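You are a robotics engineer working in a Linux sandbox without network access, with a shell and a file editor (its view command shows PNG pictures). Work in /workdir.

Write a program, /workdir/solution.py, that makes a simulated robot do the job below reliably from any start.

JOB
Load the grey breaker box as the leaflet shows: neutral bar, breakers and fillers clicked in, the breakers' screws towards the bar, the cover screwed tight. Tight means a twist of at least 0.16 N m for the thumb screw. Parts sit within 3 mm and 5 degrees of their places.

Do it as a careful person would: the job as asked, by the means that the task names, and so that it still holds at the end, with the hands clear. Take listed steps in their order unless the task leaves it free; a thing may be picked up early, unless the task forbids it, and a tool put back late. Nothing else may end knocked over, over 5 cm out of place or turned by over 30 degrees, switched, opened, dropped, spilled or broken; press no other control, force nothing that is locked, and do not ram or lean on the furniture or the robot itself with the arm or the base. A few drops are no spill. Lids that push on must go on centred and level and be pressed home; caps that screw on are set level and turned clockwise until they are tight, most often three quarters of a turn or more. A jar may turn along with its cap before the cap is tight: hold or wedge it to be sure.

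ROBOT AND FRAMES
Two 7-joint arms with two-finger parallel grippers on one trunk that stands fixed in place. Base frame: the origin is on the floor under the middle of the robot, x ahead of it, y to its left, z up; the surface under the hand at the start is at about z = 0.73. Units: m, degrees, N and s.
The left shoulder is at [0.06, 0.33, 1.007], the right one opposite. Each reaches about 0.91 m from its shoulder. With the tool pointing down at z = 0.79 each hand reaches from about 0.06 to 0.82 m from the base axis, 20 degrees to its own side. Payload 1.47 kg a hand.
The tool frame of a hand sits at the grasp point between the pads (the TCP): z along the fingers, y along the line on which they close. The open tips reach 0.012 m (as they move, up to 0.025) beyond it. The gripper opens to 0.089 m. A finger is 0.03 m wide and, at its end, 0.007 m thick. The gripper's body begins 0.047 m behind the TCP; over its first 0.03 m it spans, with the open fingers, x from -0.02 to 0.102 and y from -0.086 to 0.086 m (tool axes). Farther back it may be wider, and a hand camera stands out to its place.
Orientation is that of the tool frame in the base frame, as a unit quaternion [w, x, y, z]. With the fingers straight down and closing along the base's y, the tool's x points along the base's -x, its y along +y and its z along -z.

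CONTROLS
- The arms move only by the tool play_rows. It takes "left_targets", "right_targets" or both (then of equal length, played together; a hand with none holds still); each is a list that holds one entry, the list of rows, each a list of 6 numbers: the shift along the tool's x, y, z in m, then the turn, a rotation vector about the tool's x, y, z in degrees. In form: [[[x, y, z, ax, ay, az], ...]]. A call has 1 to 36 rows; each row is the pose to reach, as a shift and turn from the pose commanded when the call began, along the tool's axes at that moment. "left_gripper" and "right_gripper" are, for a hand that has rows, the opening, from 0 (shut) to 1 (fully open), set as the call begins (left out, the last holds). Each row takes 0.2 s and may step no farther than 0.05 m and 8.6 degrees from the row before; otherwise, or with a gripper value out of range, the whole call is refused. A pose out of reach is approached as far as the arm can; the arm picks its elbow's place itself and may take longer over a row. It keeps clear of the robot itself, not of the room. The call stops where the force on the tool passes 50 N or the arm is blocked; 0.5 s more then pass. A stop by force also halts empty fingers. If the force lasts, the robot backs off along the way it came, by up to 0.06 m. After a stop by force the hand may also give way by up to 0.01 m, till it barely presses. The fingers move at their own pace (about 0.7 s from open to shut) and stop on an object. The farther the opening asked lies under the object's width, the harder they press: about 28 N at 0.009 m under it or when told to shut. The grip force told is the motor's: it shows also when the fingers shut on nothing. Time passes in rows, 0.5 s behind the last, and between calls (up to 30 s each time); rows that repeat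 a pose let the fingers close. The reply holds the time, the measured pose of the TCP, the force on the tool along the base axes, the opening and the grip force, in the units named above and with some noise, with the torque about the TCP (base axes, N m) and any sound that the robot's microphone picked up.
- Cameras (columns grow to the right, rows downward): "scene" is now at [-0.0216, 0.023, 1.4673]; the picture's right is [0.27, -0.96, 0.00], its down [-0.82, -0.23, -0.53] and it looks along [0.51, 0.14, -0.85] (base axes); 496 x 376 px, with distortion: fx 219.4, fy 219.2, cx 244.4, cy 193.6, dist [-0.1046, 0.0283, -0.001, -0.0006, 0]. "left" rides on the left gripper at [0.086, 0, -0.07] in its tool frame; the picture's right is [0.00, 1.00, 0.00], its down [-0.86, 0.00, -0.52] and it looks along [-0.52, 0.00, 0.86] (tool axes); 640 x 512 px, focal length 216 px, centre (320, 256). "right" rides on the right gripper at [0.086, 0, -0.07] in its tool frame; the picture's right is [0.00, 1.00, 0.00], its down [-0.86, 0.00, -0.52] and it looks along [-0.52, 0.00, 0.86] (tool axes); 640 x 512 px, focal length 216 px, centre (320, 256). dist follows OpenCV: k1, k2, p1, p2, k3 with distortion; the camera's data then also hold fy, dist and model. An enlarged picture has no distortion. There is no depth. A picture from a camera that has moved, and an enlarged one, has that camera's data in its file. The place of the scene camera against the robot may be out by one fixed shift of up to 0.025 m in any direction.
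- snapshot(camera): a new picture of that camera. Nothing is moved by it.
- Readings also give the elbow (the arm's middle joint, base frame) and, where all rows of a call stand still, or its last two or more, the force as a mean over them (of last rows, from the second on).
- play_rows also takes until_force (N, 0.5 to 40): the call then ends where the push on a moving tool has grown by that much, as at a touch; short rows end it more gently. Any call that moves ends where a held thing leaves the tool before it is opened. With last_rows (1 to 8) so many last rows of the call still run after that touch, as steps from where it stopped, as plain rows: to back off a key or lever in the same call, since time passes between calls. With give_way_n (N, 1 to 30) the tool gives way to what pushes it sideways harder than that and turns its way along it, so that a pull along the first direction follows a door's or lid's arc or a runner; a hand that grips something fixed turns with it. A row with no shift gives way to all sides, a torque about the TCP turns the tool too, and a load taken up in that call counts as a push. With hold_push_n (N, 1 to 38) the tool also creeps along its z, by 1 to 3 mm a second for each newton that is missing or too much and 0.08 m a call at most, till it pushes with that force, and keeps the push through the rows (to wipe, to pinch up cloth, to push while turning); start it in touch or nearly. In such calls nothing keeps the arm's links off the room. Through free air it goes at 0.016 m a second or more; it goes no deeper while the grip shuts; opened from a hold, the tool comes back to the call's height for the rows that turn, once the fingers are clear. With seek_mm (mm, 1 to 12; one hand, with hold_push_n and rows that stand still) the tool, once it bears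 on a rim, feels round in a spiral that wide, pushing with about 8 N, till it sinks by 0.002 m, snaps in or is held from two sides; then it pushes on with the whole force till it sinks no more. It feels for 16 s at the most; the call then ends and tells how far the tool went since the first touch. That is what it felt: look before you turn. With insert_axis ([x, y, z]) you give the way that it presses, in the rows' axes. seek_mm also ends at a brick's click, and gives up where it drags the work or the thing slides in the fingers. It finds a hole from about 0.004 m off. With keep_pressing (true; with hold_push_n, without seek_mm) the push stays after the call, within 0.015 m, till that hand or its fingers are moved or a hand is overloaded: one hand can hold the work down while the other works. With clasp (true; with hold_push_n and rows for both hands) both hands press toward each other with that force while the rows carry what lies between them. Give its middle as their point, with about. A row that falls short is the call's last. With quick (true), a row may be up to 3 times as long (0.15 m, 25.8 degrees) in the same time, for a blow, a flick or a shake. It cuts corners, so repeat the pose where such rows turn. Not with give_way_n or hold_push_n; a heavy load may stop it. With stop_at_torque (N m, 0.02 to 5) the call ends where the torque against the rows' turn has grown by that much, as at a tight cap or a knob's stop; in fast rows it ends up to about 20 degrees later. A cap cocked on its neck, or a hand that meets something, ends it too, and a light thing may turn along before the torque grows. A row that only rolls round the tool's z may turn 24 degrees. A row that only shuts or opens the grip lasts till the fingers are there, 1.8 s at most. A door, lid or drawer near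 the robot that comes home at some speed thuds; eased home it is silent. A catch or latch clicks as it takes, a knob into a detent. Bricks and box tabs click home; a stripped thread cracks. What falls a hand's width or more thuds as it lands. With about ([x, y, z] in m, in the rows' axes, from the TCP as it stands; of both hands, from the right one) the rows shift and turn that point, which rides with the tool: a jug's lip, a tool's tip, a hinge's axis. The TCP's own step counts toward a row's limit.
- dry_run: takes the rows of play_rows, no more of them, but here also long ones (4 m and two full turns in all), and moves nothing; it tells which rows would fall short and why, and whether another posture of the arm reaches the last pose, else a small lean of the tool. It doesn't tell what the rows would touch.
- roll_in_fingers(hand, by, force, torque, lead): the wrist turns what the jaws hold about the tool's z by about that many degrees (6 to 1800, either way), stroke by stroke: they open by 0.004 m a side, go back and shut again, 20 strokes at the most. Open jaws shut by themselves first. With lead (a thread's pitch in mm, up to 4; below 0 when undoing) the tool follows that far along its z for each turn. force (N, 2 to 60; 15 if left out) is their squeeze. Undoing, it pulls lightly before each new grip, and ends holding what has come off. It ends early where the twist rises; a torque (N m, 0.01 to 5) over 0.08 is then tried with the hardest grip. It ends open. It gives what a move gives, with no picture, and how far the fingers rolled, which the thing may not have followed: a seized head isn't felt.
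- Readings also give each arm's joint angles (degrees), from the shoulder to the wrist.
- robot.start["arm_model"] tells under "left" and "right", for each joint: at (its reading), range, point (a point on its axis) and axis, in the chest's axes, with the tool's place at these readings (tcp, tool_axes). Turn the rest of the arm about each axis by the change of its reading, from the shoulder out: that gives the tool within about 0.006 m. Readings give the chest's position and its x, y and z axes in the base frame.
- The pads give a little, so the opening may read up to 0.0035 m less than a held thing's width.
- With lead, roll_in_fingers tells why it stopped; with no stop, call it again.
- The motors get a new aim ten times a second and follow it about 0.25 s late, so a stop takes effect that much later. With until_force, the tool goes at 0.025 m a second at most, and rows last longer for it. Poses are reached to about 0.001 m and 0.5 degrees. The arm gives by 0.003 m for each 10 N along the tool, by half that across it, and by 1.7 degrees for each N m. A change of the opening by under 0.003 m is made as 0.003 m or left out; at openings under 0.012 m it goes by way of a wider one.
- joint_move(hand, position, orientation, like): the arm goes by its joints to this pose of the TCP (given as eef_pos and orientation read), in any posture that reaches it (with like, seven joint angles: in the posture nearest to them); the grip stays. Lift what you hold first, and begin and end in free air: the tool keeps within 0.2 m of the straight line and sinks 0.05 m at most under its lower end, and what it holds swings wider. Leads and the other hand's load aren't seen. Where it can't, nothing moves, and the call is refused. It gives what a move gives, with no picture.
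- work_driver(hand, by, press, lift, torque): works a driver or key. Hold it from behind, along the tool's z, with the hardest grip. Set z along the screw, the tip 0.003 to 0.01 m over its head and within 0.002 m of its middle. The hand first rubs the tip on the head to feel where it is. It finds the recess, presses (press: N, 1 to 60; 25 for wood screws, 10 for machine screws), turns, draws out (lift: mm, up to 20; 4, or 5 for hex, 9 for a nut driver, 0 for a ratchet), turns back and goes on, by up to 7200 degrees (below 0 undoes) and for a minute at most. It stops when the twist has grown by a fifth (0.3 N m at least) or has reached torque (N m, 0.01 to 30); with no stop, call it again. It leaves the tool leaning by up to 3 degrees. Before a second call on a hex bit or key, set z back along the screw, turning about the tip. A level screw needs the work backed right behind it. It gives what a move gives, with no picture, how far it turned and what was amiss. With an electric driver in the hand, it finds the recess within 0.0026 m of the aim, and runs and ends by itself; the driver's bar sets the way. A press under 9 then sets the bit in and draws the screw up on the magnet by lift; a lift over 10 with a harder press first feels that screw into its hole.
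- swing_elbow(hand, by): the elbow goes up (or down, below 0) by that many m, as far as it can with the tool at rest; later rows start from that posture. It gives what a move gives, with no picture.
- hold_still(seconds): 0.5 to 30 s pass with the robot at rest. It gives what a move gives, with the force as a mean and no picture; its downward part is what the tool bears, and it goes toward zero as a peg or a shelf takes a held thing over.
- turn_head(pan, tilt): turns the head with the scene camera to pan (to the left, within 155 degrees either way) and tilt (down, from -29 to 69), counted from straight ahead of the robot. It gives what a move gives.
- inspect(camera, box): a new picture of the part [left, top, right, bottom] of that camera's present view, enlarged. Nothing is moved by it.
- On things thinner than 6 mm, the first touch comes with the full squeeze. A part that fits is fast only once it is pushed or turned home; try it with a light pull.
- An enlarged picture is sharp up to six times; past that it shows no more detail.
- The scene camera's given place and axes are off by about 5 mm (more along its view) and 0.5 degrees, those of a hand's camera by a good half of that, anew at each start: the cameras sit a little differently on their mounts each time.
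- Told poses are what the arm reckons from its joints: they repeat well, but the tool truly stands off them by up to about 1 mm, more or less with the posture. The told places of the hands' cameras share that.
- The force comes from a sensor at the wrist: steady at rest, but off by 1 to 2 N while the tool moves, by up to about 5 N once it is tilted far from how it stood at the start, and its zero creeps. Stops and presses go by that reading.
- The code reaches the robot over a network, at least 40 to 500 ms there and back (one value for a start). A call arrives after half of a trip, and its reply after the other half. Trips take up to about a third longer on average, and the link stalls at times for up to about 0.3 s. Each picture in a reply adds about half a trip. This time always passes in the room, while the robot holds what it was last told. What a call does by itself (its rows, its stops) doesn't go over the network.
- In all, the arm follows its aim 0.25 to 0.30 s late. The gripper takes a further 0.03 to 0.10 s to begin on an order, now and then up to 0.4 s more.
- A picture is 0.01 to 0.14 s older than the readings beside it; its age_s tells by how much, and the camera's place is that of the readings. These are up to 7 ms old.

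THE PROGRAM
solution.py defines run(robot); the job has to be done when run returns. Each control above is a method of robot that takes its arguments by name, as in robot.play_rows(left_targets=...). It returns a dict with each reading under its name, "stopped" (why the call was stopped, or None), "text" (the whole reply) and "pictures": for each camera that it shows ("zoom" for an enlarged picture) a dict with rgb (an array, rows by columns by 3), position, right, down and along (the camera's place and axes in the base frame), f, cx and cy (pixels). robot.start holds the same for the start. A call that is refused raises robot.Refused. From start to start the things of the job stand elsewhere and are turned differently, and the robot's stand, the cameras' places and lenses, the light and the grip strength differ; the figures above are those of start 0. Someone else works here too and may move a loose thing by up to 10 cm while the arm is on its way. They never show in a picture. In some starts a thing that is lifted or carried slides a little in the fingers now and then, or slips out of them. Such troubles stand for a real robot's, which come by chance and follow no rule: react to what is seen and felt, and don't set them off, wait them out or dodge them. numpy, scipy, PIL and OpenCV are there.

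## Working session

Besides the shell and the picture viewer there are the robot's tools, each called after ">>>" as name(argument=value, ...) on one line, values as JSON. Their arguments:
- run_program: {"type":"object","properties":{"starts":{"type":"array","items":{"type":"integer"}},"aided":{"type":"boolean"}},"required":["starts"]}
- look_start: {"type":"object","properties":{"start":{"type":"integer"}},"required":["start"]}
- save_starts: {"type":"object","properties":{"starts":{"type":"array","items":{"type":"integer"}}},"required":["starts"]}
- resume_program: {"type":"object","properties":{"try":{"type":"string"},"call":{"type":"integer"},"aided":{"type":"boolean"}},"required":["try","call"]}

Start 0 reads:
clock: 0.0
left_eef_pos: [0.4281, 0.1752, 1.0283]
left_orientation: [0.0, 0.0, 1.0, 0.0]
left_contact_force: [0.0, 0.0, 0.0]
left_wrist_torque: [0.0, 0.0, 0.0]
left_grip_width: 0.0888
left_grasp_force: 0.1
left_joint angles: [39.2, -15.9, -14.6, 122.6, -4.1, 72.8, -153.6]
left_elbow: [0.0441, 0.3601, 1.303]
right_eef_pos: [0.5499, -0.2953, 1.0222]
right_orientation: [0.0, 0.0, 1.0, 0.0]
right_contact_force: [0.0, 0.0, 0.0]
right_wrist_torque: [0.0, 0.0, 0.0]
right_grip_width: 0.0888
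right_grasp_force: 0.1
right_joint angles: [110.2, -43.0, -80.8, 101.9, -42.4, 87.5, -145.0]
right_elbow: [0.175, -0.4939, 1.227]
chest position: [0.0, 0.0001, 1.0069]
chest axes: [[1.0, -0.0002, 0.0], [0.0002, 1.0, 0.0], [0.0, 0.0, 1.0]]
head pan, tilt: [15.9, 58.3]
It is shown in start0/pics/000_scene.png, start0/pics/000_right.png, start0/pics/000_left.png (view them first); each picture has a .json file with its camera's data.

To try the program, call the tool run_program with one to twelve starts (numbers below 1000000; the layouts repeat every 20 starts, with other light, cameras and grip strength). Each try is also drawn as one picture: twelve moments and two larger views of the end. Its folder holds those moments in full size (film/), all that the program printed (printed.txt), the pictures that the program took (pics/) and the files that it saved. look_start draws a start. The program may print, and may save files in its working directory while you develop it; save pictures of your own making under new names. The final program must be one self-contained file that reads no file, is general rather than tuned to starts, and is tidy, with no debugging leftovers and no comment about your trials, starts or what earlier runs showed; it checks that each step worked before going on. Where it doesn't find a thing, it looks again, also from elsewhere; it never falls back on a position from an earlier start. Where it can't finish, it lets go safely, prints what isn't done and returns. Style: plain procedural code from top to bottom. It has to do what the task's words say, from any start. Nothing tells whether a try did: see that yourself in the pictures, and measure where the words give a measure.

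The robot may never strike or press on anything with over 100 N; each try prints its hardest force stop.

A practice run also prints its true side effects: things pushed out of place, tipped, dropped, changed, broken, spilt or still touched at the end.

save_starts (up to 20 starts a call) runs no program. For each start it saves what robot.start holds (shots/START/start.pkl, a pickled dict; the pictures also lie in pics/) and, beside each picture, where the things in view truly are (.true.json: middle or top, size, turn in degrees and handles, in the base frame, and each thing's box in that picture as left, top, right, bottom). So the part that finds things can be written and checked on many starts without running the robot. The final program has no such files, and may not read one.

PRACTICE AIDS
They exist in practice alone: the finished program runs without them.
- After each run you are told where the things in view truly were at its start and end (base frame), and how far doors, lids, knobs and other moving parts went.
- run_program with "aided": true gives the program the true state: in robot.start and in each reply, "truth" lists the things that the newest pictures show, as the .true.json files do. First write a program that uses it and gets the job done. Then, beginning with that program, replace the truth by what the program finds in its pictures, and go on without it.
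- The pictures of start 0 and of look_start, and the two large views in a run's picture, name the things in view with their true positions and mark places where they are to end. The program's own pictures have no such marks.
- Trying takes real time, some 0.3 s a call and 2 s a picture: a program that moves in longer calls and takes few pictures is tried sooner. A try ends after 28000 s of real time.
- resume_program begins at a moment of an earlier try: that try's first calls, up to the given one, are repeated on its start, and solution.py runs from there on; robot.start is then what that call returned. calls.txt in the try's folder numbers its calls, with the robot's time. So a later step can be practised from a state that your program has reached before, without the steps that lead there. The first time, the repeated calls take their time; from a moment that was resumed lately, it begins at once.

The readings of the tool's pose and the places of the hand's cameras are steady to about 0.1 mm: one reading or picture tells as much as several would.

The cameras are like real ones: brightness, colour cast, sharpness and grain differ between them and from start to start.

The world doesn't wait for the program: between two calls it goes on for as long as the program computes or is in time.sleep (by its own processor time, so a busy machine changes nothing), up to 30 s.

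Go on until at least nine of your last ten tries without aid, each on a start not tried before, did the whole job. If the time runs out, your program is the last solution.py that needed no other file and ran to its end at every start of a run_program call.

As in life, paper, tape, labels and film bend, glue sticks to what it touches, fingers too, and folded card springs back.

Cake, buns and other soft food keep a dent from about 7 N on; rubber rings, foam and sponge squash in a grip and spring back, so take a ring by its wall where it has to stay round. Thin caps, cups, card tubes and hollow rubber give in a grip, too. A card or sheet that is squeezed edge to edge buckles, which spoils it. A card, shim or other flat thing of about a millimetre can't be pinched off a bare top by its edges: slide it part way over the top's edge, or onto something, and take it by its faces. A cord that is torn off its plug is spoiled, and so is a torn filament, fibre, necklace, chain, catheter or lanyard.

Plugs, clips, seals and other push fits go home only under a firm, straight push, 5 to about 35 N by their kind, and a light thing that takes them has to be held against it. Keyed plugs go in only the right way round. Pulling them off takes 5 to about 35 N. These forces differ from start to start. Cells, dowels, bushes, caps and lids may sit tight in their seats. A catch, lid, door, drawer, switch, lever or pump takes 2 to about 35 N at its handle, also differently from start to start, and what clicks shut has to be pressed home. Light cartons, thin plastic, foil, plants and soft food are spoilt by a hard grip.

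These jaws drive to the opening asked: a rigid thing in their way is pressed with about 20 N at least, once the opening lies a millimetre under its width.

```bash
cd /workdir; ls -laR . | head -50; cat start0/pics/*.json; nproc; python3 -V
```

```text
.:
total 16
drwxr-xr-x  4 agent agent 4096 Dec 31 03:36 .
drwxr-xr-x 22 root  root  4096 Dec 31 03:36 ..
drwxr-xr-x  2 agent agent 4096 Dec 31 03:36 pics
drwxr-xr-x  3 agent agent 4096 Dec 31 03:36 start0

./pics:
total 8
drwxr-xr-x 2 agent agent 4096 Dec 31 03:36 .
drwxr-xr-x 4 agent agent 4096 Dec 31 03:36 ..

./start0:
total 12
drwxr-xr-x 3 agent agent 4096 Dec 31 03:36 .
drwxr-xr-x 4 agent agent 4096 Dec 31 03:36 ..
drwxr-xr-x 2 agent agent 4096 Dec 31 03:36 pics

./start0/pics:
total 1276
drwxr-xr-x 2 agent agent   4096 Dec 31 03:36 .
drwxr-xr-x 3 agent agent   4096 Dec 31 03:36 ..
-rw-r--r-- 1 agent agent    193 Jan  1  1970 000_left.json
-rw-r--r-- 1 agent agent 497823 Jan  1  1970 000_left.png
-rw-r--r-- 1 agent agent    193 Jan  1  1970 000_right.json
-rw-r--r-- 1 agent agent 509437 Jan  1  1970 000_right.png
-rw-r--r-- 1 agent agent    277 Jan  1  1970 000_scene.json
-rw-r--r-- 1 agent agent 271262 Jan  1  1970 000_scene.png
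{"position": [0.3415, 0.1759, 1.0973], "right": [0.0016, 1.0, 0.0011], "down": [0.8557, -0.002, 0.5175], "along": [0.5175, 0.0001, -0.8557], "f": 216.1, "cx": 320.0, "cy": 256.0, "age_s": 0.03}{"position": [0.4632, -0.2953, 1.0927], "right": [0.0006, 1.0, 0.0005], "down": [0.8557, -0.0008, 0.5176], "along": [0.5176, 0.0, -0.8557], "f": 216.1, "cx": 320.0, "cy": 256.0, "age_s": 0.041}{"position": [-0.0216, 0.023, 1.4673], "right": [0.2745, -0.9616, 0.0], "down": [-0.8179, -0.2335, -0.5258], "along": [0.5056, 0.1443, -0.8506], "f": 219.4, "cx": 244.4, "cy": 193.6, "fy": 219.2, "dist": [-0.1046, 0.0283, -0.001, -0.0006, 0], "model": "radial", "age_s": 0.033}2
Python 3.13.15
```

View /workdir/start0/pics/000_scene.png

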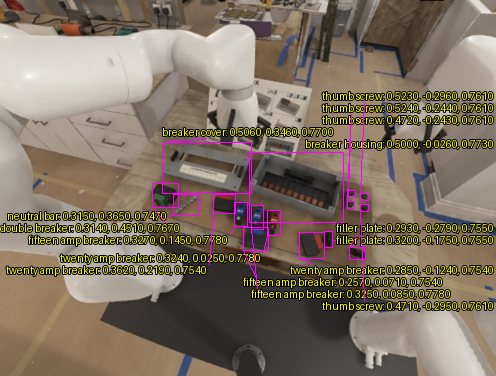

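View /workdir/start0/pics/000_right.png

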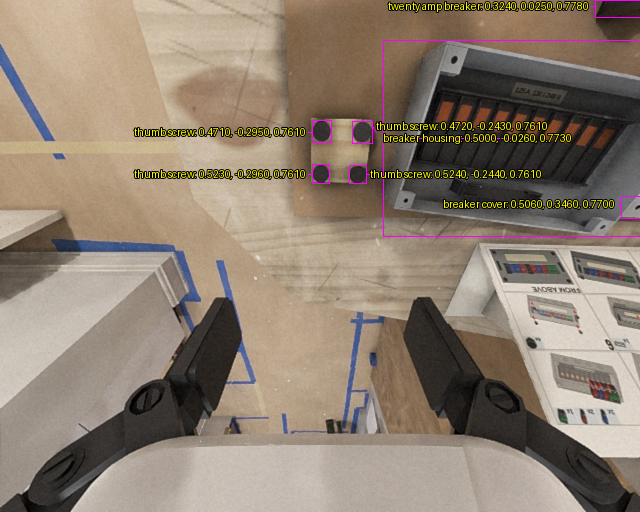

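View /workdir/start0/pics/000_left.png

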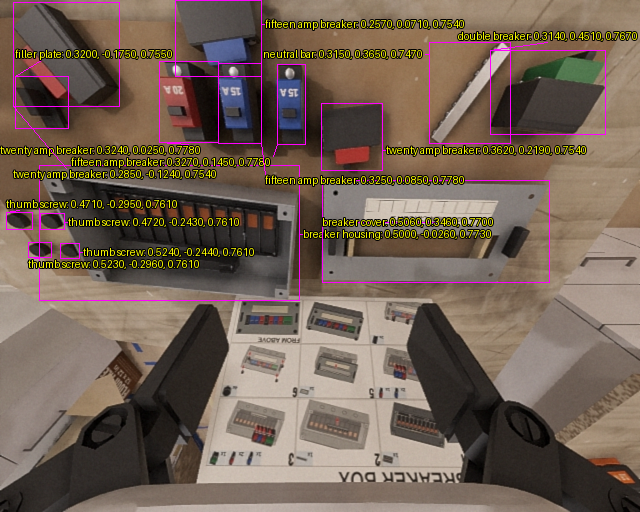

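>>> save_starts(starts=[0,1,2,3,4,5,6,7,8,9,10,11,12,13,14,15,16,17,18,19])

```text
shots/0: start.pkl, pics/000_scene.true.json, pics/000_right.true.json, pics/000_left.true.json
shots/1: start.pkl, pics/000_scene.true.json, pics/000_right.true.json, pics/000_left.true.json
shots/2: start.pkl, pics/000_scene.true.json, pics/000_right.true.json, pics/000_left.true.json
shots/3: start.pkl, pics/000_scene.true.json, pics/000_right.true.json, pics/000_left.true.json
shots/4: start.pkl, pics/000_scene.true.json, pics/000_right.true.json, pics/000_left.true.json
shots/5: start.pkl, pics/000_scene.true.json, pics/000_right.true.json, pics/000_left.true.json
shots/6: start.pkl, pics/000_scene.true.json, pics/000_right.true.json, pics/000_left.true.json
shots/7: start.pkl, pics/000_scene.true.json, pics/000_right.true.json, pics/000_left.true.json
shots/8: start.pkl, pics/000_scene.true.json, pics/000_right.true.json, pics/000_left.true.json
shots/9: start.pkl, pics/000_scene.true.json, pics/000_right.true.json, pics/000_left.true.json
shots/10: start.pkl, pics/000_scene.true.json, pics/000_right.true.json, pics/000_left.true.json
shots/11: start.pkl, pics/000_scene.true.json, pics/000_right.true.json, pics/000_left.true.json
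shots/12: start.pkl, pics/000_scene.true.json, pics/000_right.true.json, pics/000_left.true.json
shots/13: start.pkl, pics/000_scene.true.json, pics/000_right.true.json, pics/000_left.true.json
shots/14: start.pkl, pics/000_scene.true.json, pics/000_right.true.json, pics/000_left.true.json
shots/15: start.pkl, pics/000_scene.true.json, pics/000_right.true.json, pics/000_left.true.json
shots/16: start.pkl, pics/000_scene.true.json, pics/000_right.true.json, pics/000_left.true.json
shots/17: start.pkl, pics/000_scene.true.json, pics/000_right.true.json, pics/000_left.true.json
shots/18: start.pkl, pics/000_scene.true.json, pics/000_right.true.json, pics/000_left.true.json
shots/19: start.pkl, pics/000_scene.true.json, pics/000_right.true.json, pics/000_left.true.json
```

```bash
cd /workdir; ls -R shots/0; cat shots/0/pics/000_scene.true.json; echo; python3 -c "
import pickle
s=pickle.load(open('shots/0/start.pkl','rb'))
for k,v in s.items():
    if k=='pictures':
        for c,p in v.items(): print(c,{a:(b if a!='rgb' else b.shape) for a,b in p.items()})
    else: print(k,repr(v))
"; pip list 2>/dev/null; free -g
```

```text
shots/0:
pics
start.pkl

shots/0/pics:
000_left.json
000_left.png
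000_left.true.json
000_right.json
000_right.png
000_right.true.json
000_scene.json
000_scene.png
000_scene.true.json
{"time_s": 0.0, "things": [{"name": "breaker housing", "centre": [0.5, -0.026, 0.773], "size": [0.32, 0.17, 0.062], "yaw": 82.0, "tilt": 0, "foot_top_z": [0.742, 0.804], "box": [249, 152, 343, 222]}, {"name": "breaker cover", "centre": [0.506, 0.346, 0.77], "size": [0.328, 0.178, 0.029], "yaw": -91.0, "tilt": 0, "foot_top_z": [0.756, 0.785], "box": [162, 142, 251, 193]}, {"name": "neutral bar", "centre": [0.315, 0.365, 0.747], "size": [0.11, 0.01, 0.016], "yaw": -30.0, "tilt": 90, "foot_top_z": [0.742, 0.752], "box": [173, 194, 198, 215]}, {"name": "double breaker", "centre": [0.314, 0.451, 0.767], "size": [0.05, 0.075, 0.073], "yaw": -6.0, "tilt": 90, "foot_top_z": [0.742, 0.792], "box": [152, 183, 178, 207]}, {"name": "twenty amp breaker", "centre": [0.324, 0.025, 0.778], "size": [0.025, 0.075, 0.073], "yaw": -91.0, "tilt": 0, "foot_top_z": [0.742, 0.815], "box": [267, 210, 280, 235]}, {"name": "fifteen amp breaker", "centre": [0.327, 0.145, 0.778], "size": [0.025, 0.075, 0.073], "yaw": -91.0, "tilt": 0, "foot_top_z": [0.742, 0.815], "box": [234, 202, 247, 226]}, {"name": "twenty amp breaker", "centre": [0.285, -0.124, 0.754], "size": [0.025, 0.075, 0.073], "yaw": 114.0, "tilt": 90, "foot_top_z": [0.742, 0.767], "box": [299, 232, 324, 258]}, {"name": "twenty amp breaker", "centre": [0.362, 0.219, 0.754], "size": [0.025, 0.075, 0.073], "yaw": -174.0, "tilt": 90, "foot_top_z": [0.742, 0.767], "box": [213, 194, 235, 213]}, {"name": "fifteen amp breaker", "centre": [0.257, 0.071, 0.754], "size": [0.025, 0.075, 0.073], "yaw": -177.0, "tilt": 90, "foot_top_z": [0.742, 0.767], "box": [243, 227, 268, 250]}, {"name": "fifteen amp breaker", "centre": [0.325, 0.085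, 0.778], "size": [0.025, 0.075, 0.073], "yaw": -91.0, "tilt": 0, "foot_top_z": [0.742, 0.815], "box": [251, 205, 263, 229]}, {"name": "filler plate", "centre": [0.32, -0.175, 0.755], "size": [0.025, 0.054, 0.027], "yaw": -91.0, "tilt": 0, "foot_top_z": [0.742, 0.769], "box": [324, 231, 332, 247]}, {"name": "filler plate", "centre": [0.293, -0.279, 0.755], "size": [0.025, 0.054, 0.027], "yaw": 170.0, "tilt": 0, "foot_top_z": [0.742, 0.769], "box": [349, 247, 365, 259]}, {"name": "thumb screw", "centre": [0.472, -0.243, 0.761], "size": [0.023, 0.023, 0.025], "yaw": -91.0, "tilt": 0, "foot_top_z": [0.749, 0.774], "box": [347, 201, 354, 208]}, {"name": "thumb screw", "centre": [0.524, -0.244, 0.761], "size": [0.023, 0.023, 0.025], "yaw": -91.0, "tilt": 0, "foot_top_z": [0.749, 0.774], "box": [348, 190, 355, 196]}, {"name": "thumb screw", "centre": [0.471, -0.295, 0.761], "size": [0.023, 0.023, 0.025], "yaw": -91.0, "tilt": 0, "foot_top_z": [0.749, 0.774], "box": [360, 204, 368, 211]}, {"name": "thumb screw", "centre": [0.523, -0.296, 0.761], "size": [0.023, 0.023, 0.025], "yaw": -91.0, "tilt": 0, "foot_top_z": [0.749, 0.774], "box": [360, 193, 368, 200]}]}
stopped None
text 'clock: 0.0\nleft_eef_pos: [0.4281, 0.1752, 1.0283]\nleft_orientation: [0.0, 0.0, 1.0, 0.0]\nleft_contact_force: [0.0, 0.0, 0.0]\nleft_wrist_torque: [0.0, 0.0, 0.0]\nleft_grip_width: 0.0888\nleft_grasp_force: 0.1\nleft_joint angles: [39.2, -15.9, -14.6, 122.6, -4.1, 72.8, -153.6]\nleft_elbow: [0.0441, 0.3601, 1.303]\nright_eef_pos: [0.5499, -0.2953, 1.0222]\nright_orientation: [0.0, 0.0, 1.0, 0.0]\nright_contact_force: [0.0, 0.0, 0.0]\nright_wrist_torque: [0.0, 0.0, 0.0]\nright_grip_width: 0.0888\nright_grasp_force: 0.1\nright_joint angles: [110.2, -43.0, -80.8, 101.9, -42.4, 87.5, -145.0]\nright_elbow: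 [0.175, -0.4939, 1.227]\nchest position: [0.0, 0.0001, 1.0069]\nchest axes: [[1.0, -0.0002, 0.0], [0.0002, 1.0, 0.0], [0.0, 0.0, 1.0]]\nhead pan, tilt: [15.9, 58.3]'
clock 0.0
left_eef_pos [0.4281, 0.1752, 1.0283]
left_orientation [0.0, 0.0, 1.0, 0.0]
left_contact_force [0.0, 0.0, 0.0]
left_wrist_torque [0.0, 0.0, 0.0]
left_grip_width 0.0888
left_grasp_force 0.1
left_joint angles [39.2, -15.9, -14.6, 122.6, -4.1, 72.8, -153.6]
left_elbow [0.0441, 0.3601, 1.303]
right_eef_pos [0.5499, -0.2953, 1.0222]
right_orientation [0.0, 0.0, 1.0, 0.0]
right_contact_force [0.0, 0.0, 0.0]
right_wrist_torque [0.0, 0.0, 0.0]
right_grip_width 0.0888
right_grasp_force 0.1
right_joint angles [110.2, -43.0, -80.8, 101.9, -42.4, 87.5, -145.0]
right_elbow [0.175, -0.4939, 1.227]
chest position [0.0, 0.0001, 1.0069]
chest axes [[1.0, -0.0002, 0.0], [0.0002, 1.0, 0.0], [0.0, 0.0, 1.0]]
head pan, tilt [15.9, 58.3]
scene {'position': array([-0.0216,  0.023 ,  1.4673]), 'right': array([ 0.2745, -0.9616,  0.    ]), 'down': array([-0.8179, -0.2335, -0.5258]), 'along': array([ 0.5056,  0.1443, -0.8506]), 'f': 219.4, 'cx': 244.4, 'cy': 193.6, 'fy': 219.2, 'dist': array([-0.1046,  0.0283, -0.001 , -0.0006,  0.    ]), 'model': 'radial', 'age_s': 0.033, 'rgb': (376, 496, 3)}
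right {'position': array([ 0.4632, -0.2953,  1.0927]), 'right': array([6.e-04, 1.e+00, 5.e-04]), 'down': array([ 8.557e-01, -8.000e-04,  5.176e-01]), 'along': array([ 0.5176,  0.    , -0.8557]), 'f': 216.1, 'cx': 320.0, 'cy': 256.0, 'age_s': 0.041, 'rgb': (512, 640, 3)}
left {'position': array([0.3415, 0.1759, 1.0973]), 'right': array([0.0016, 1.    , 0.0011]), 'down': array([ 0.8557, -0.002 ,  0.5175]), 'along': array([ 5.175e-01,  1.000e-04, -8.557e-01]), 'f': 216.1, 'cx': 320.0, 'cy': 256.0, 'age_s': 0.03, 'rgb': (512, 640, 3)}
arm_model {'left': {'at': [39.24, -15.85, -14.57, 122.63, -4.13, 72.81, -153.57], 'range': [[-175.0, 175.0], [-116.0, 118.0], [-175.0, 175.0], [-3.0, 181.0], [-175.0, 175.0], [-95.0, 178.0], [-175.0, 175.0]], 'point': [[0.06, 0.33, 0.0], [0.06, 0.33, 0.0], [-0.002, 0.3806, 0.2819], [0.0442, 0.3599, 0.2957], [0.3602, 0.2091, 0.2682], [0.3602, 0.2091, 0.2682], [0.4282, 0.1754, 0.1711]], 'axis': [[0.0, 0.0, -1.0], [0.6326, 0.7745, 0.0], [0.2115, -0.1728, -0.962], [0.4248, 0.9027, -0.0687], [-0.8554, 0.4251, 0.2961], [0.4451, 0.8955, 0.0], [0.0005, -0.0003, 1.0]], 'slides': [False, False, False, False, False, False, False], 'tcp': [0.4281, 0.1754, 0.0213], 'tool_axes': [[-1.0, -0.0001, 0.0005], [-0.0001, 1.0, 0.0003], [-0.0005, 0.0003, -1.0]]}, 'right': {'at': [110.2, -43.03, -80.76, 101.94, -42.38, 87.5, -145.01], 'range': [[-175.0, 175.0], [-116.0, 118.0], [-175.0, 175.0], [-3.0, 181.0], [-175.0, 175.0], [-95.0, 178.0], [-175.0, 175.0]], 'point': [[0.06, -0.33, 0.0], [0.06, -0.33, 0.0], [0.129, -0.5176, 0.2142], [0.1755, -0.494, 0.2199], [0.4877, -0.3388, 0.2621], [0.4877, -0.3388, 0.2621], [0.5499, -0.2952, 0.165]], 'axis': [[0.0, 0.0, 1.0], [-0.9385, -0.3453, 0.0], [0.2356, -0.6404, 0.731], [-0.3999, 0.6217, 0.6735], [0.8179, 0.5737, -0.044], [-0.5743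, 0.8187, 0.0002], [-0.0005, -0.0001, -1.0]], 'slides': [False, False, False, False, False, False, False], 'tcp': [0.5498, -0.2952, 0.0152], 'tool_axes': [[-1.0, -0.001, 0.0005], [-0.001, 1.0, -0.0001], [-0.0005, -0.0001, -1.0]]}}
               total        used        free      shared  buff/cache   available
Mem:               3           0           3           0           0           3
Swap:              0           0           0
```

```bash
cd /workdir; python3 -c "
import json,pickle
for i in range(20):
    s=pickle.load(open(f'shots/{i}/start.pkl','rb'))
    print('==',i,s['left_eef_pos'],s['right_eef_pos'],s['head pan, tilt'],s['chest position'],s['left_orientation'],s['right_orientation'])
    T={}
    for c in ['scene','left','right']:
        for t in json.load(open(f'shots/{i}/pics/000_{c}.true.json'))['things']:
            T[(t['name'],tuple(t['centre']))]=t
    for t in T.values():
        if t['name']!='thumb screw' or True: print('  ',t['name'],t['centre'],t['size'],t['yaw'],t['tilt'],t['foot_top_z'],[k for k in t if k not in ('name','centre','size','yaw','tilt','foot_top_z','box')])
" > all.txt; head -130 all.txt; python3 -c "
import numpy,scipy,cv2,PIL; print(numpy.__version__,scipy.__version__,cv2.__version__,PIL.__version__)"; ls $(python3 -c "import numpy,os;print(os.path.dirname(os.path.dirname(numpy.__file__)))"); which gcc g++ cc
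```

```text
== 0 [0.4281, 0.1752, 1.0283] [0.5499, -0.2953, 1.0222] [15.9, 58.3] [0.0, 0.0001, 1.0069] [0.0, 0.0, 1.0, 0.0] [0.0, 0.0, 1.0, 0.0]
   breaker housing [0.5, -0.026, 0.773] [0.32, 0.17, 0.062] 82.0 0 [0.742, 0.804] []
   breaker cover [0.506, 0.346, 0.77] [0.328, 0.178, 0.029] -91.0 0 [0.756, 0.785] []
   neutral bar [0.315, 0.365, 0.747] [0.11, 0.01, 0.016] -30.0 90 [0.742, 0.752] []
   double breaker [0.314, 0.451, 0.767] [0.05, 0.075, 0.073] -6.0 90 [0.742, 0.792] []
   twenty amp breaker [0.324, 0.025, 0.778] [0.025, 0.075, 0.073] -91.0 0 [0.742, 0.815] []
   fifteen amp breaker [0.327, 0.145, 0.778] [0.025, 0.075, 0.073] -91.0 0 [0.742, 0.815] []
   twenty amp breaker [0.285, -0.124, 0.754] [0.025, 0.075, 0.073] 114.0 90 [0.742, 0.767] []
   twenty amp breaker [0.362, 0.219, 0.754] [0.025, 0.075, 0.073] -174.0 90 [0.742, 0.767] []
   fifteen amp breaker [0.257, 0.071, 0.754] [0.025, 0.075, 0.073] -177.0 90 [0.742, 0.767] []
   fifteen amp breaker [0.325, 0.085, 0.778] [0.025, 0.075, 0.073] -91.0 0 [0.742, 0.815] []
   filler plate [0.32, -0.175, 0.755] [0.025, 0.054, 0.027] -91.0 0 [0.742, 0.769] []
   filler plate [0.293, -0.279, 0.755] [0.025, 0.054, 0.027] 170.0 0 [0.742, 0.769] []
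   thumb screw [0.472, -0.243, 0.761] [0.023, 0.023, 0.025] -91.0 0 [0.749, 0.774] []
   thumb screw [0.524, -0.244, 0.761] [0.023, 0.023, 0.025] -91.0 0 [0.749, 0.774] []
   thumb screw [0.471, -0.295, 0.761] [0.023, 0.023, 0.025] -91.0 0 [0.749, 0.774] []
   thumb screw [0.523, -0.296, 0.761] [0.023, 0.023, 0.025] -91.0 0 [0.749, 0.774] []
== 1 [0.4206, 0.1933, 1.0711] [0.3776, -0.103, 1.0842] [14.8, 56.7] [-0.0, -0.0001, 1.007] [0.001, 0.0, 1.0, 0.0] [0.0, -0.001, 1.0, 0.0]
   breaker housing [0.556, 0.047, 0.773] [0.32, 0.17, 0.062] -93.0 0 [0.742, 0.804] []
   breaker cover [0.574, 0.406, 0.77] [0.328, 0.178, 0.029] -93.0 0 [0.756, 0.785] []
   neutral bar [0.395, 0.541, 0.747] [0.11, 0.01, 0.016] 116.0 90 [0.742, 0.752] []
   double breaker [0.366, 0.405, 0.767] [0.05, 0.075, 0.073] 180.0 90 [0.742, 0.792] []
   twenty amp breaker [0.383, 0.091, 0.778] [0.025, 0.075, 0.073] -93.0 0 [0.742, 0.815] []
   fifteen amp breaker [0.389, 0.211, 0.778] [0.025, 0.075, 0.073] -93.0 0 [0.742, 0.815] []
   twenty amp breaker [0.312, 0.044, 0.754] [0.025, 0.075, 0.073] 179.0 90 [0.742, 0.767] []
   twenty amp breaker [0.417, 0.282, 0.754] [0.025, 0.075, 0.073] 40.0 90 [0.742, 0.767] []
   fifteen amp breaker [0.349, -0.237, 0.754] [0.025, 0.075, 0.073] -14.0 90 [0.742, 0.767] []
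   fifteen amp breaker [0.406, 0.155, 0.754] [0.025, 0.075, 0.073] -56.0 90 [0.742, 0.767] []
   filler plate [0.462, -0.146, 0.755] [0.025, 0.054, 0.027] 80.0 0 [0.742, 0.769] []
   filler plate [0.408, -0.123, 0.755] [0.025, 0.054, 0.027] 173.0 0 [0.742, 0.769] []
   thumb screw [0.523, -0.181, 0.761] [0.023, 0.023, 0.025] -93.0 0 [0.749, 0.774] []
   thumb screw [0.575, -0.184, 0.761] [0.023, 0.023, 0.025] -93.0 0 [0.749, 0.774] []
   thumb screw [0.52, -0.233, 0.761] [0.023, 0.023, 0.025] -93.0 0 [0.749, 0.774] []
   thumb screw [0.572, -0.235, 0.761] [0.023, 0.023, 0.025] -93.0 0 [0.749, 0.774] []
== 2 [0.4329, 0.1632, 0.9953] [0.4002, -0.2321, 1.0546] [11.2, 56.6] [-0.0001, -0.0, 1.007] [0.0, 0.0, 1.0, 0.0] [0.001, 0.0, 1.0, 0.0]
   breaker housing [0.557, 0.02, 0.773] [0.32, 0.17, 0.062] -90.0 0 [0.742, 0.804] []
   breaker cover [0.554, 0.38, 0.77] [0.328, 0.178, 0.029] -90.0 0 [0.756, 0.785] []
   neutral bar [0.332, 0.484, 0.747] [0.11, 0.01, 0.016] 86.0 90 [0.742, 0.752] []
   double breaker [0.403, 0.308, 0.767] [0.05, 0.075, 0.073] 99.0 90 [0.742, 0.792] []
   twenty amp breaker [0.382, 0.054, 0.778] [0.025, 0.075, 0.073] -90.0 0 [0.742, 0.815] []
   fifteen amp breaker [0.381, 0.174, 0.778] [0.025, 0.075, 0.073] -90.0 0 [0.742, 0.815] []
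   twenty amp breaker [0.52, -0.332, 0.75] [0.025, 0.075, 0.073] -89.0 88 [0.73, 0.77] []
   twenty amp breaker [0.38, 0.234, 0.778] [0.025, 0.075, 0.073] -90.0 0 [0.742, 0.815] []
   fifteen amp breaker [0.353, -0.054, 0.754] [0.025, 0.075, 0.073] 33.0 90 [0.742, 0.767] []
   fifteen amp breaker [0.381, 0.114, 0.778] [0.025, 0.075, 0.073] -90.0 0 [0.742, 0.815] []
   filler plate [0.34, -0.151, 0.755] [0.025, 0.054, 0.027] 167.0 0 [0.742, 0.769] []
   filler plate [0.412, -0.23, 0.755] [0.025, 0.054, 0.027] 30.0 0 [0.742, 0.769] []
   thumb screw [0.538, -0.209, 0.761] [0.023, 0.023, 0.025] -90.0 0 [0.749, 0.774] []
   thumb screw [0.59, -0.208, 0.761] [0.023, 0.023, 0.025] -90.0 0 [0.749, 0.774] []
   thumb screw [0.538, -0.261, 0.761] [0.023, 0.023, 0.025] -90.0 0 [0.749, 0.774] []
   thumb screw [0.59, -0.26, 0.761] [0.023, 0.023, 0.025] -90.0 0 [0.749, 0.774] []
== 3 [0.4206, 0.1932, 1.0837] [0.4406, -0.1416, 1.0309] [15.3, 61.8] [0.0, 0.0, 1.007] [0.001, 0.001, 1.0, 0.0] [0.0, 0.0, 1.0, 0.0]
   breaker housing [0.488, 0.04, 0.773] [0.32, 0.17, 0.062] -91.0 0 [0.742, 0.804] []
   breaker cover [0.491, 0.4, 0.77] [0.328, 0.178, 0.029] -91.0 0 [0.756, 0.785] []
   neutral bar [0.277, 0.562, 0.747] [0.11, 0.01, 0.016] -73.0 90 [0.742, 0.752] []
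   double breaker [0.298, 0.445, 0.767] [0.05, 0.075, 0.073] -2.0 90 [0.742, 0.792] []
   twenty amp breaker [0.313, 0.076, 0.778] [0.025, 0.075, 0.073] -91.0 0 [0.742, 0.815] []
   fifteen amp breaker [0.314, 0.196, 0.778] [0.025, 0.075, 0.073] -91.0 0 [0.742, 0.815] []
   twenty amp breaker [0.235, -0.134, 0.754] [0.025, 0.075, 0.073] -75.0 90 [0.742, 0.767] []
   twenty amp breaker [0.315, 0.256, 0.778] [0.025, 0.075, 0.073] -91.0 0 [0.742, 0.815] []
   fifteen amp breaker [0.278, -0.257, 0.754] [0.025, 0.075, 0.073] -108.0 90 [0.742, 0.767] []
   fifteen amp breaker [0.314, 0.136, 0.778] [0.025, 0.075, 0.073] -91.0 0 [0.742, 0.815] []
   filler plate [0.367, -0.246, 0.755] [0.025, 0.054, 0.027] -14.0 0 [0.742, 0.769] []
   filler plate [0.409, -0.158, 0.755] [0.025, 0.054, 0.027] -73.0 0 [0.742, 0.769] []
   thumb screw [0.464, -0.189, 0.761] [0.023, 0.023, 0.025] -91.0 0 [0.749, 0.774] []
   thumb screw [0.516, -0.19, 0.761] [0.023, 0.023, 0.025] -91.0 0 [0.749, 0.774] []
   thumb screw [0.464, -0.241, 0.761] [0.023, 0.023, 0.025] -91.0 0 [0.749, 0.774] []
   thumb screw [0.516, -0.242, 0.761] [0.023, 0.023, 0.025] -91.0 0 [0.749, 0.774] []
== 4 [0.4529, 0.0959, 1.0378] [0.4094, -0.2155, 1.0348] [5.0, 58.5] [0.0001, 0.0001, 1.007] [0.0, 0.0, 1.0, 0.0] [0.001, 0.0, 1.0, 0.0]
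   breaker housing [0.492, -0.005, 0.773] [0.32, 0.17, 0.062] -92.0 0 [0.742, 0.804] []
   breaker cover [0.503, 0.355, 0.77] [0.328, 0.178, 0.029] -92.0 0 [0.756, 0.785] []
   neutral bar [0.281, 0.478, 0.747] [0.11, 0.01, 0.016] -127.0 90 [0.742, 0.752] []
   double breaker [0.31, 0.278, 0.767] [0.05, 0.075, 0.073] -91.0 90 [0.742, 0.792] []
   twenty amp breaker [0.318, 0.035, 0.778] [0.025, 0.075, 0.073] -92.0 0 [0.742, 0.815] []
   fifteen amp breaker [0.321, 0.155, 0.778] [0.025, 0.075, 0.073] -92.0 0 [0.742, 0.815] []
   twenty amp breaker [0.346, -0.32, 0.754] [0.025, 0.075, 0.073] -150.0 90 [0.742, 0.767] []
   twenty amp breaker [0.323, 0.215, 0.778] [0.025, 0.075, 0.073] -92.0 0 [0.742, 0.815] []
   fifteen amp breaker [0.316, -0.025, 0.778] [0.025, 0.075, 0.073] -92.0 0 [0.742, 0.815] []
   fifteen amp breaker [0.35, 0.098, 0.754] [0.025, 0.075, 0.073] 77.0 90 [0.742, 0.767] []
   filler plate [0.291, -0.173, 0.755] [0.025, 0.054, 0.027] 113.0 0 [0.742, 0.769] []
   filler plate [0.31, -0.225, 0.755] [0.025, 0.054, 0.027] -92.0 0 [0.742, 0.769] []
   thumb screw [0.464, -0.233, 0.761] [0.023, 0.023, 0.025] -92.0 0 [0.749, 0.774] []
   thumb screw [0.515, -0.235, 0.761] [0.023, 0.023, 0.025] -92.0 0 [0.749, 0.774] []
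   thumb screw [0.462, -0.285, 0.761] [0.023, 0.023, 0.025] -92.0 0 [0.749, 0.774] []
   thumb screw [0.514, -0.287, 0.761] [0.023, 0.023, 0.025] -92.0 0 [0.749, 0.774] []
== 5 [0.4222, 0.1897, 1.0261] [0.4555, -0.2811, 1.0026] [8.9, 50.6] [-0.0, 0.0, 1.007] [0.0, 0.0, 1.0, 0.0] [0.0, 0.001, 1.0, 0.003]
   breaker housing [0.762, -0.001, 0.773] [0.32, 0.17, 0.062] 89.0 0 [0.742, 0.804] []
   breaker cover [0.68, 0.395, 0.77] [0.328, 0.178, 0.029] -90.0 0 [0.756, 0.785] []
   neutral bar [0.486, 0.565, 0.747] [0.11, 0.01, 0.016] -25.0 90 [0.742, 0.752] []
   double breaker [0.447, 0.405, 0.767] [0.05, 0.075, 0.073] 180.0 90 [0.742, 0.792] []
   twenty amp breaker [0.505, 0.07, 0.778] [0.025, 0.075, 0.073] -90.0 0 [0.742, 0.815] []
   fifteen amp breaker [0.541, 0.175, 0.754] [0.025, 0.075, 0.073] 79.0 90 [0.742, 0.767] []
   twenty amp breaker [0.574, -0.296, 0.753] [0.025, 0.075, 0.073] -90.0 76 [0.728, 0.778] []
   twenty amp breaker [0.5, 0.244, 0.754] [0.025, 0.075, 0.073] 68.0 90 [0.742, 0.767] []
   fifteen amp breaker [0.445, -0.214, 0.754] [0.025, 0.075, 0.073] 4.0 90 [0.742, 0.767] []
   fifteen amp breaker [0.639, 0.07, 0.754] [0.025, 0.075, 0.073] 161.0 90 [0.742, 0.767] []
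   filler plate [0.469, -0.106, 0.755] [0.025, 0.054, 0.027] -146.0 0 [0.742, 0.769] []
   filler plate [0.541, -0.202, 0.755] [0.025, 0.054, 0.027] -30.0 0 [0.742, 0.769] []
   thumb screw [0.659, -0.194, 0.761] [0.023, 0.023, 0.025] -90.0 0 [0.749, 0.774] []
   thumb screw [0.711, -0.194, 0.761] [0.023, 0.023, 0.025] -90.0 0 [0.749, 0.774] []
   thumb screw [0.659, -0.246, 0.761] [0.023, 0.023, 0.025] -90.0 0 [0.749, 0.774] []
   thumb screw [0.711, -0.246, 0.761] [0.023, 0.023, 0.025] -90.0 0 [0.749, 0.774] []
== 6 [0.4477, 0.1176, 1.0327] [0.4104, -0.269, 1.0407] [6.5, 56.7] [0.0, 0.0, 1.0068] [0.0, 0.0, 1.0, 0.0] [0.001, 0.0, 1.0, 0.0]
   breaker housing [0.592, -0.044, 0.773] [0.32, 0.17, 0.062] -85.0 0 [0.742, 0.804] []
   breaker cover [0.548, 0.351, 0.77] [0.328, 0.178, 0.029] -90.0 0 [0.756, 0.785] []
   neutral bar [0.375, 0.365, 0.747] [0.11, 0.01, 0.016] -4.0 90 [0.742, 0.752] []
   double breaker [0.317, 0.305, 0.767] [0.05, 0.075, 0.073] -89.0 90 [0.742, 0.792] []
   twenty amp breaker [0.371, 0.027, 0.778] [0.025, 0.075, 0.073] -90.0 0 [0.742, 0.815] []
   fifteen amp breaker [0.372, 0.147, 0.778] [0.025, 0.075, 0.073] -90.0 0 [0.742, 0.815] []
   twenty amp breaker [0.31, -0.143, 0.754] [0.025, 0.075, 0.073] -20.0 90 [0.742, 0.767] []
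   twenty amp breaker [0.372, 0.207, 0.778] [0.025, 0.075, 0.073] -90.0 0 [0.742, 0.815] []
   fifteen amp breaker [0.371, -0.033, 0.778] [0.025, 0.075, 0.073] -90.0 0 [0.742, 0.815] []
   fifteen amp breaker [0.437, 0.098, 0.754] [0.025, 0.075, 0.073] -120.0 90 [0.742, 0.767] []
   filler plate [0.394, -0.295, 0.755] [0.025, 0.054, 0.027] 6.0 0 [0.742, 0.769] []
   filler plate [0.333, -0.293, 0.755] [0.025, 0.054, 0.027] 168.0 0 [0.742, 0.769] []
   thumb screw [0.524, -0.238, 0.761] [0.023, 0.023, 0.025] -90.0 0 [0.749, 0.774] []
   thumb screw [0.576, -0.238, 0.761] [0.023, 0.023, 0.025] -90.0 0 [0.749, 0.774] []
   thumb screw [0.524, -0.29, 0.761] [0.023, 0.023, 0.025] -90.0 0 [0.749, 0.774] []
   thumb screw [0.576, -0.29, 0.761] [0.023, 0.023, 0.025] -90.0 0 [0.749, 0.774] []
== 7 [0.4387, 0.1472, 1.0679] [0.4307, -0.1682, 1.0181] [12.6, 56.3] [0.0, -0.0002, 1.0068] [0.0, 0.0, 1.0, 0.0] [0.0, 0.0, 1.0, 0.0]
   breaker housing [0.552, 0.03, 0.773] [0.32, 0.17, 0.062] -93.0 0 [0.742, 0.804] []
   breaker cover [0.57, 0.389, 0.77] [0.328, 0.178, 0.029] -93.0 0 [0.756, 0.785] []
   neutral bar [0.373, 0.54, 0.747] [0.11, 0.01, 0.016] -159.0 90 [0.742, 0.752] []
   double breaker [0.379, 0.439, 0.767] [0.05, 0.075, 0.073] -71.0 90 [0.742, 0.792] []
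   twenty amp breaker [0.379, 0.073, 0.778] [0.025, 0.075, 0.073] -93.0 0 [0.742, 0.815] []
   fifteen amp breaker [0.406, 0.188, 0.754] [0.025, 0.075, 0.073] -13.0 90 [0.742, 0.767] []
   twenty amp breaker [0.401, -0.3, 0.752] [0.025, 0.075, 0.073] -93.0 81 [0.729, 0.776] []
   twenty amp breaker [0.388, 0.253, 0.778] [0.025, 0.075, 0.073] -93.0 0 [0.742, 0.815] []
   fifteen amp breaker [0.333, -0.018, 0.754] [0.025, 0.075, 0.073] 79.0 90 [0.742, 0.767] []
   fifteen amp breaker [0.382, 0.133, 0.778] [0.025, 0.075, 0.073] -93.0 0 [0.742, 0.815] []
2.3.5 1.16.1 4.12.0 12.3.0
OpenGL
PIL
__pycache__
absl
absl_py-2.2.2.dist-info
etils
etils-1.12.0.dist-info
fsspec
fsspec-2024.12.0.dist-info
glfw
glfw-2.10.0.dist-info
importlib_resources
importlib_resources-6.4.4.dist-info
mujoco
mujoco-3.10.0.dist-info
mujoco.libs
numpy
numpy-2.3.5.dist-info
numpy.libs
pillow-12.3.0.dist-info
pillow.libs
pyopengl-3.1.10.dist-info
scipy
scipy-1.16.1.dist-info
scipy.libs
typing_extensions-4.15.0.dist-info
typing_extensions.py
zipp
zipp-3.21.0.dist-infowhich: no gcc in (/usr/local/sbin:/usr/local/bin:/usr/sbin:/usr/bin:/sbin:/bin)
which: no g++ in (/usr/local/sbin:/usr/local/bin:/usr/sbin:/usr/bin:/sbin:/bin)
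which: no cc in (/usr/local/sbin:/usr/local/bin:/usr/sbin:/usr/bin:/sbin:/bin)
```

```bash
cd /workdir; python3 -c "
from PIL import Image
for k in range(2):
    W=Image.new('RGB',(496*4,376*3))
    for j in range(10):
        i=k*10+j
        W.paste(Image.open(f'shots/{i}/pics/000_scene.png'),((j%4)*496,(j//4)*376))
    W.save(f'pics/scenes{k}.png')
"
```

```text
(no output)
```

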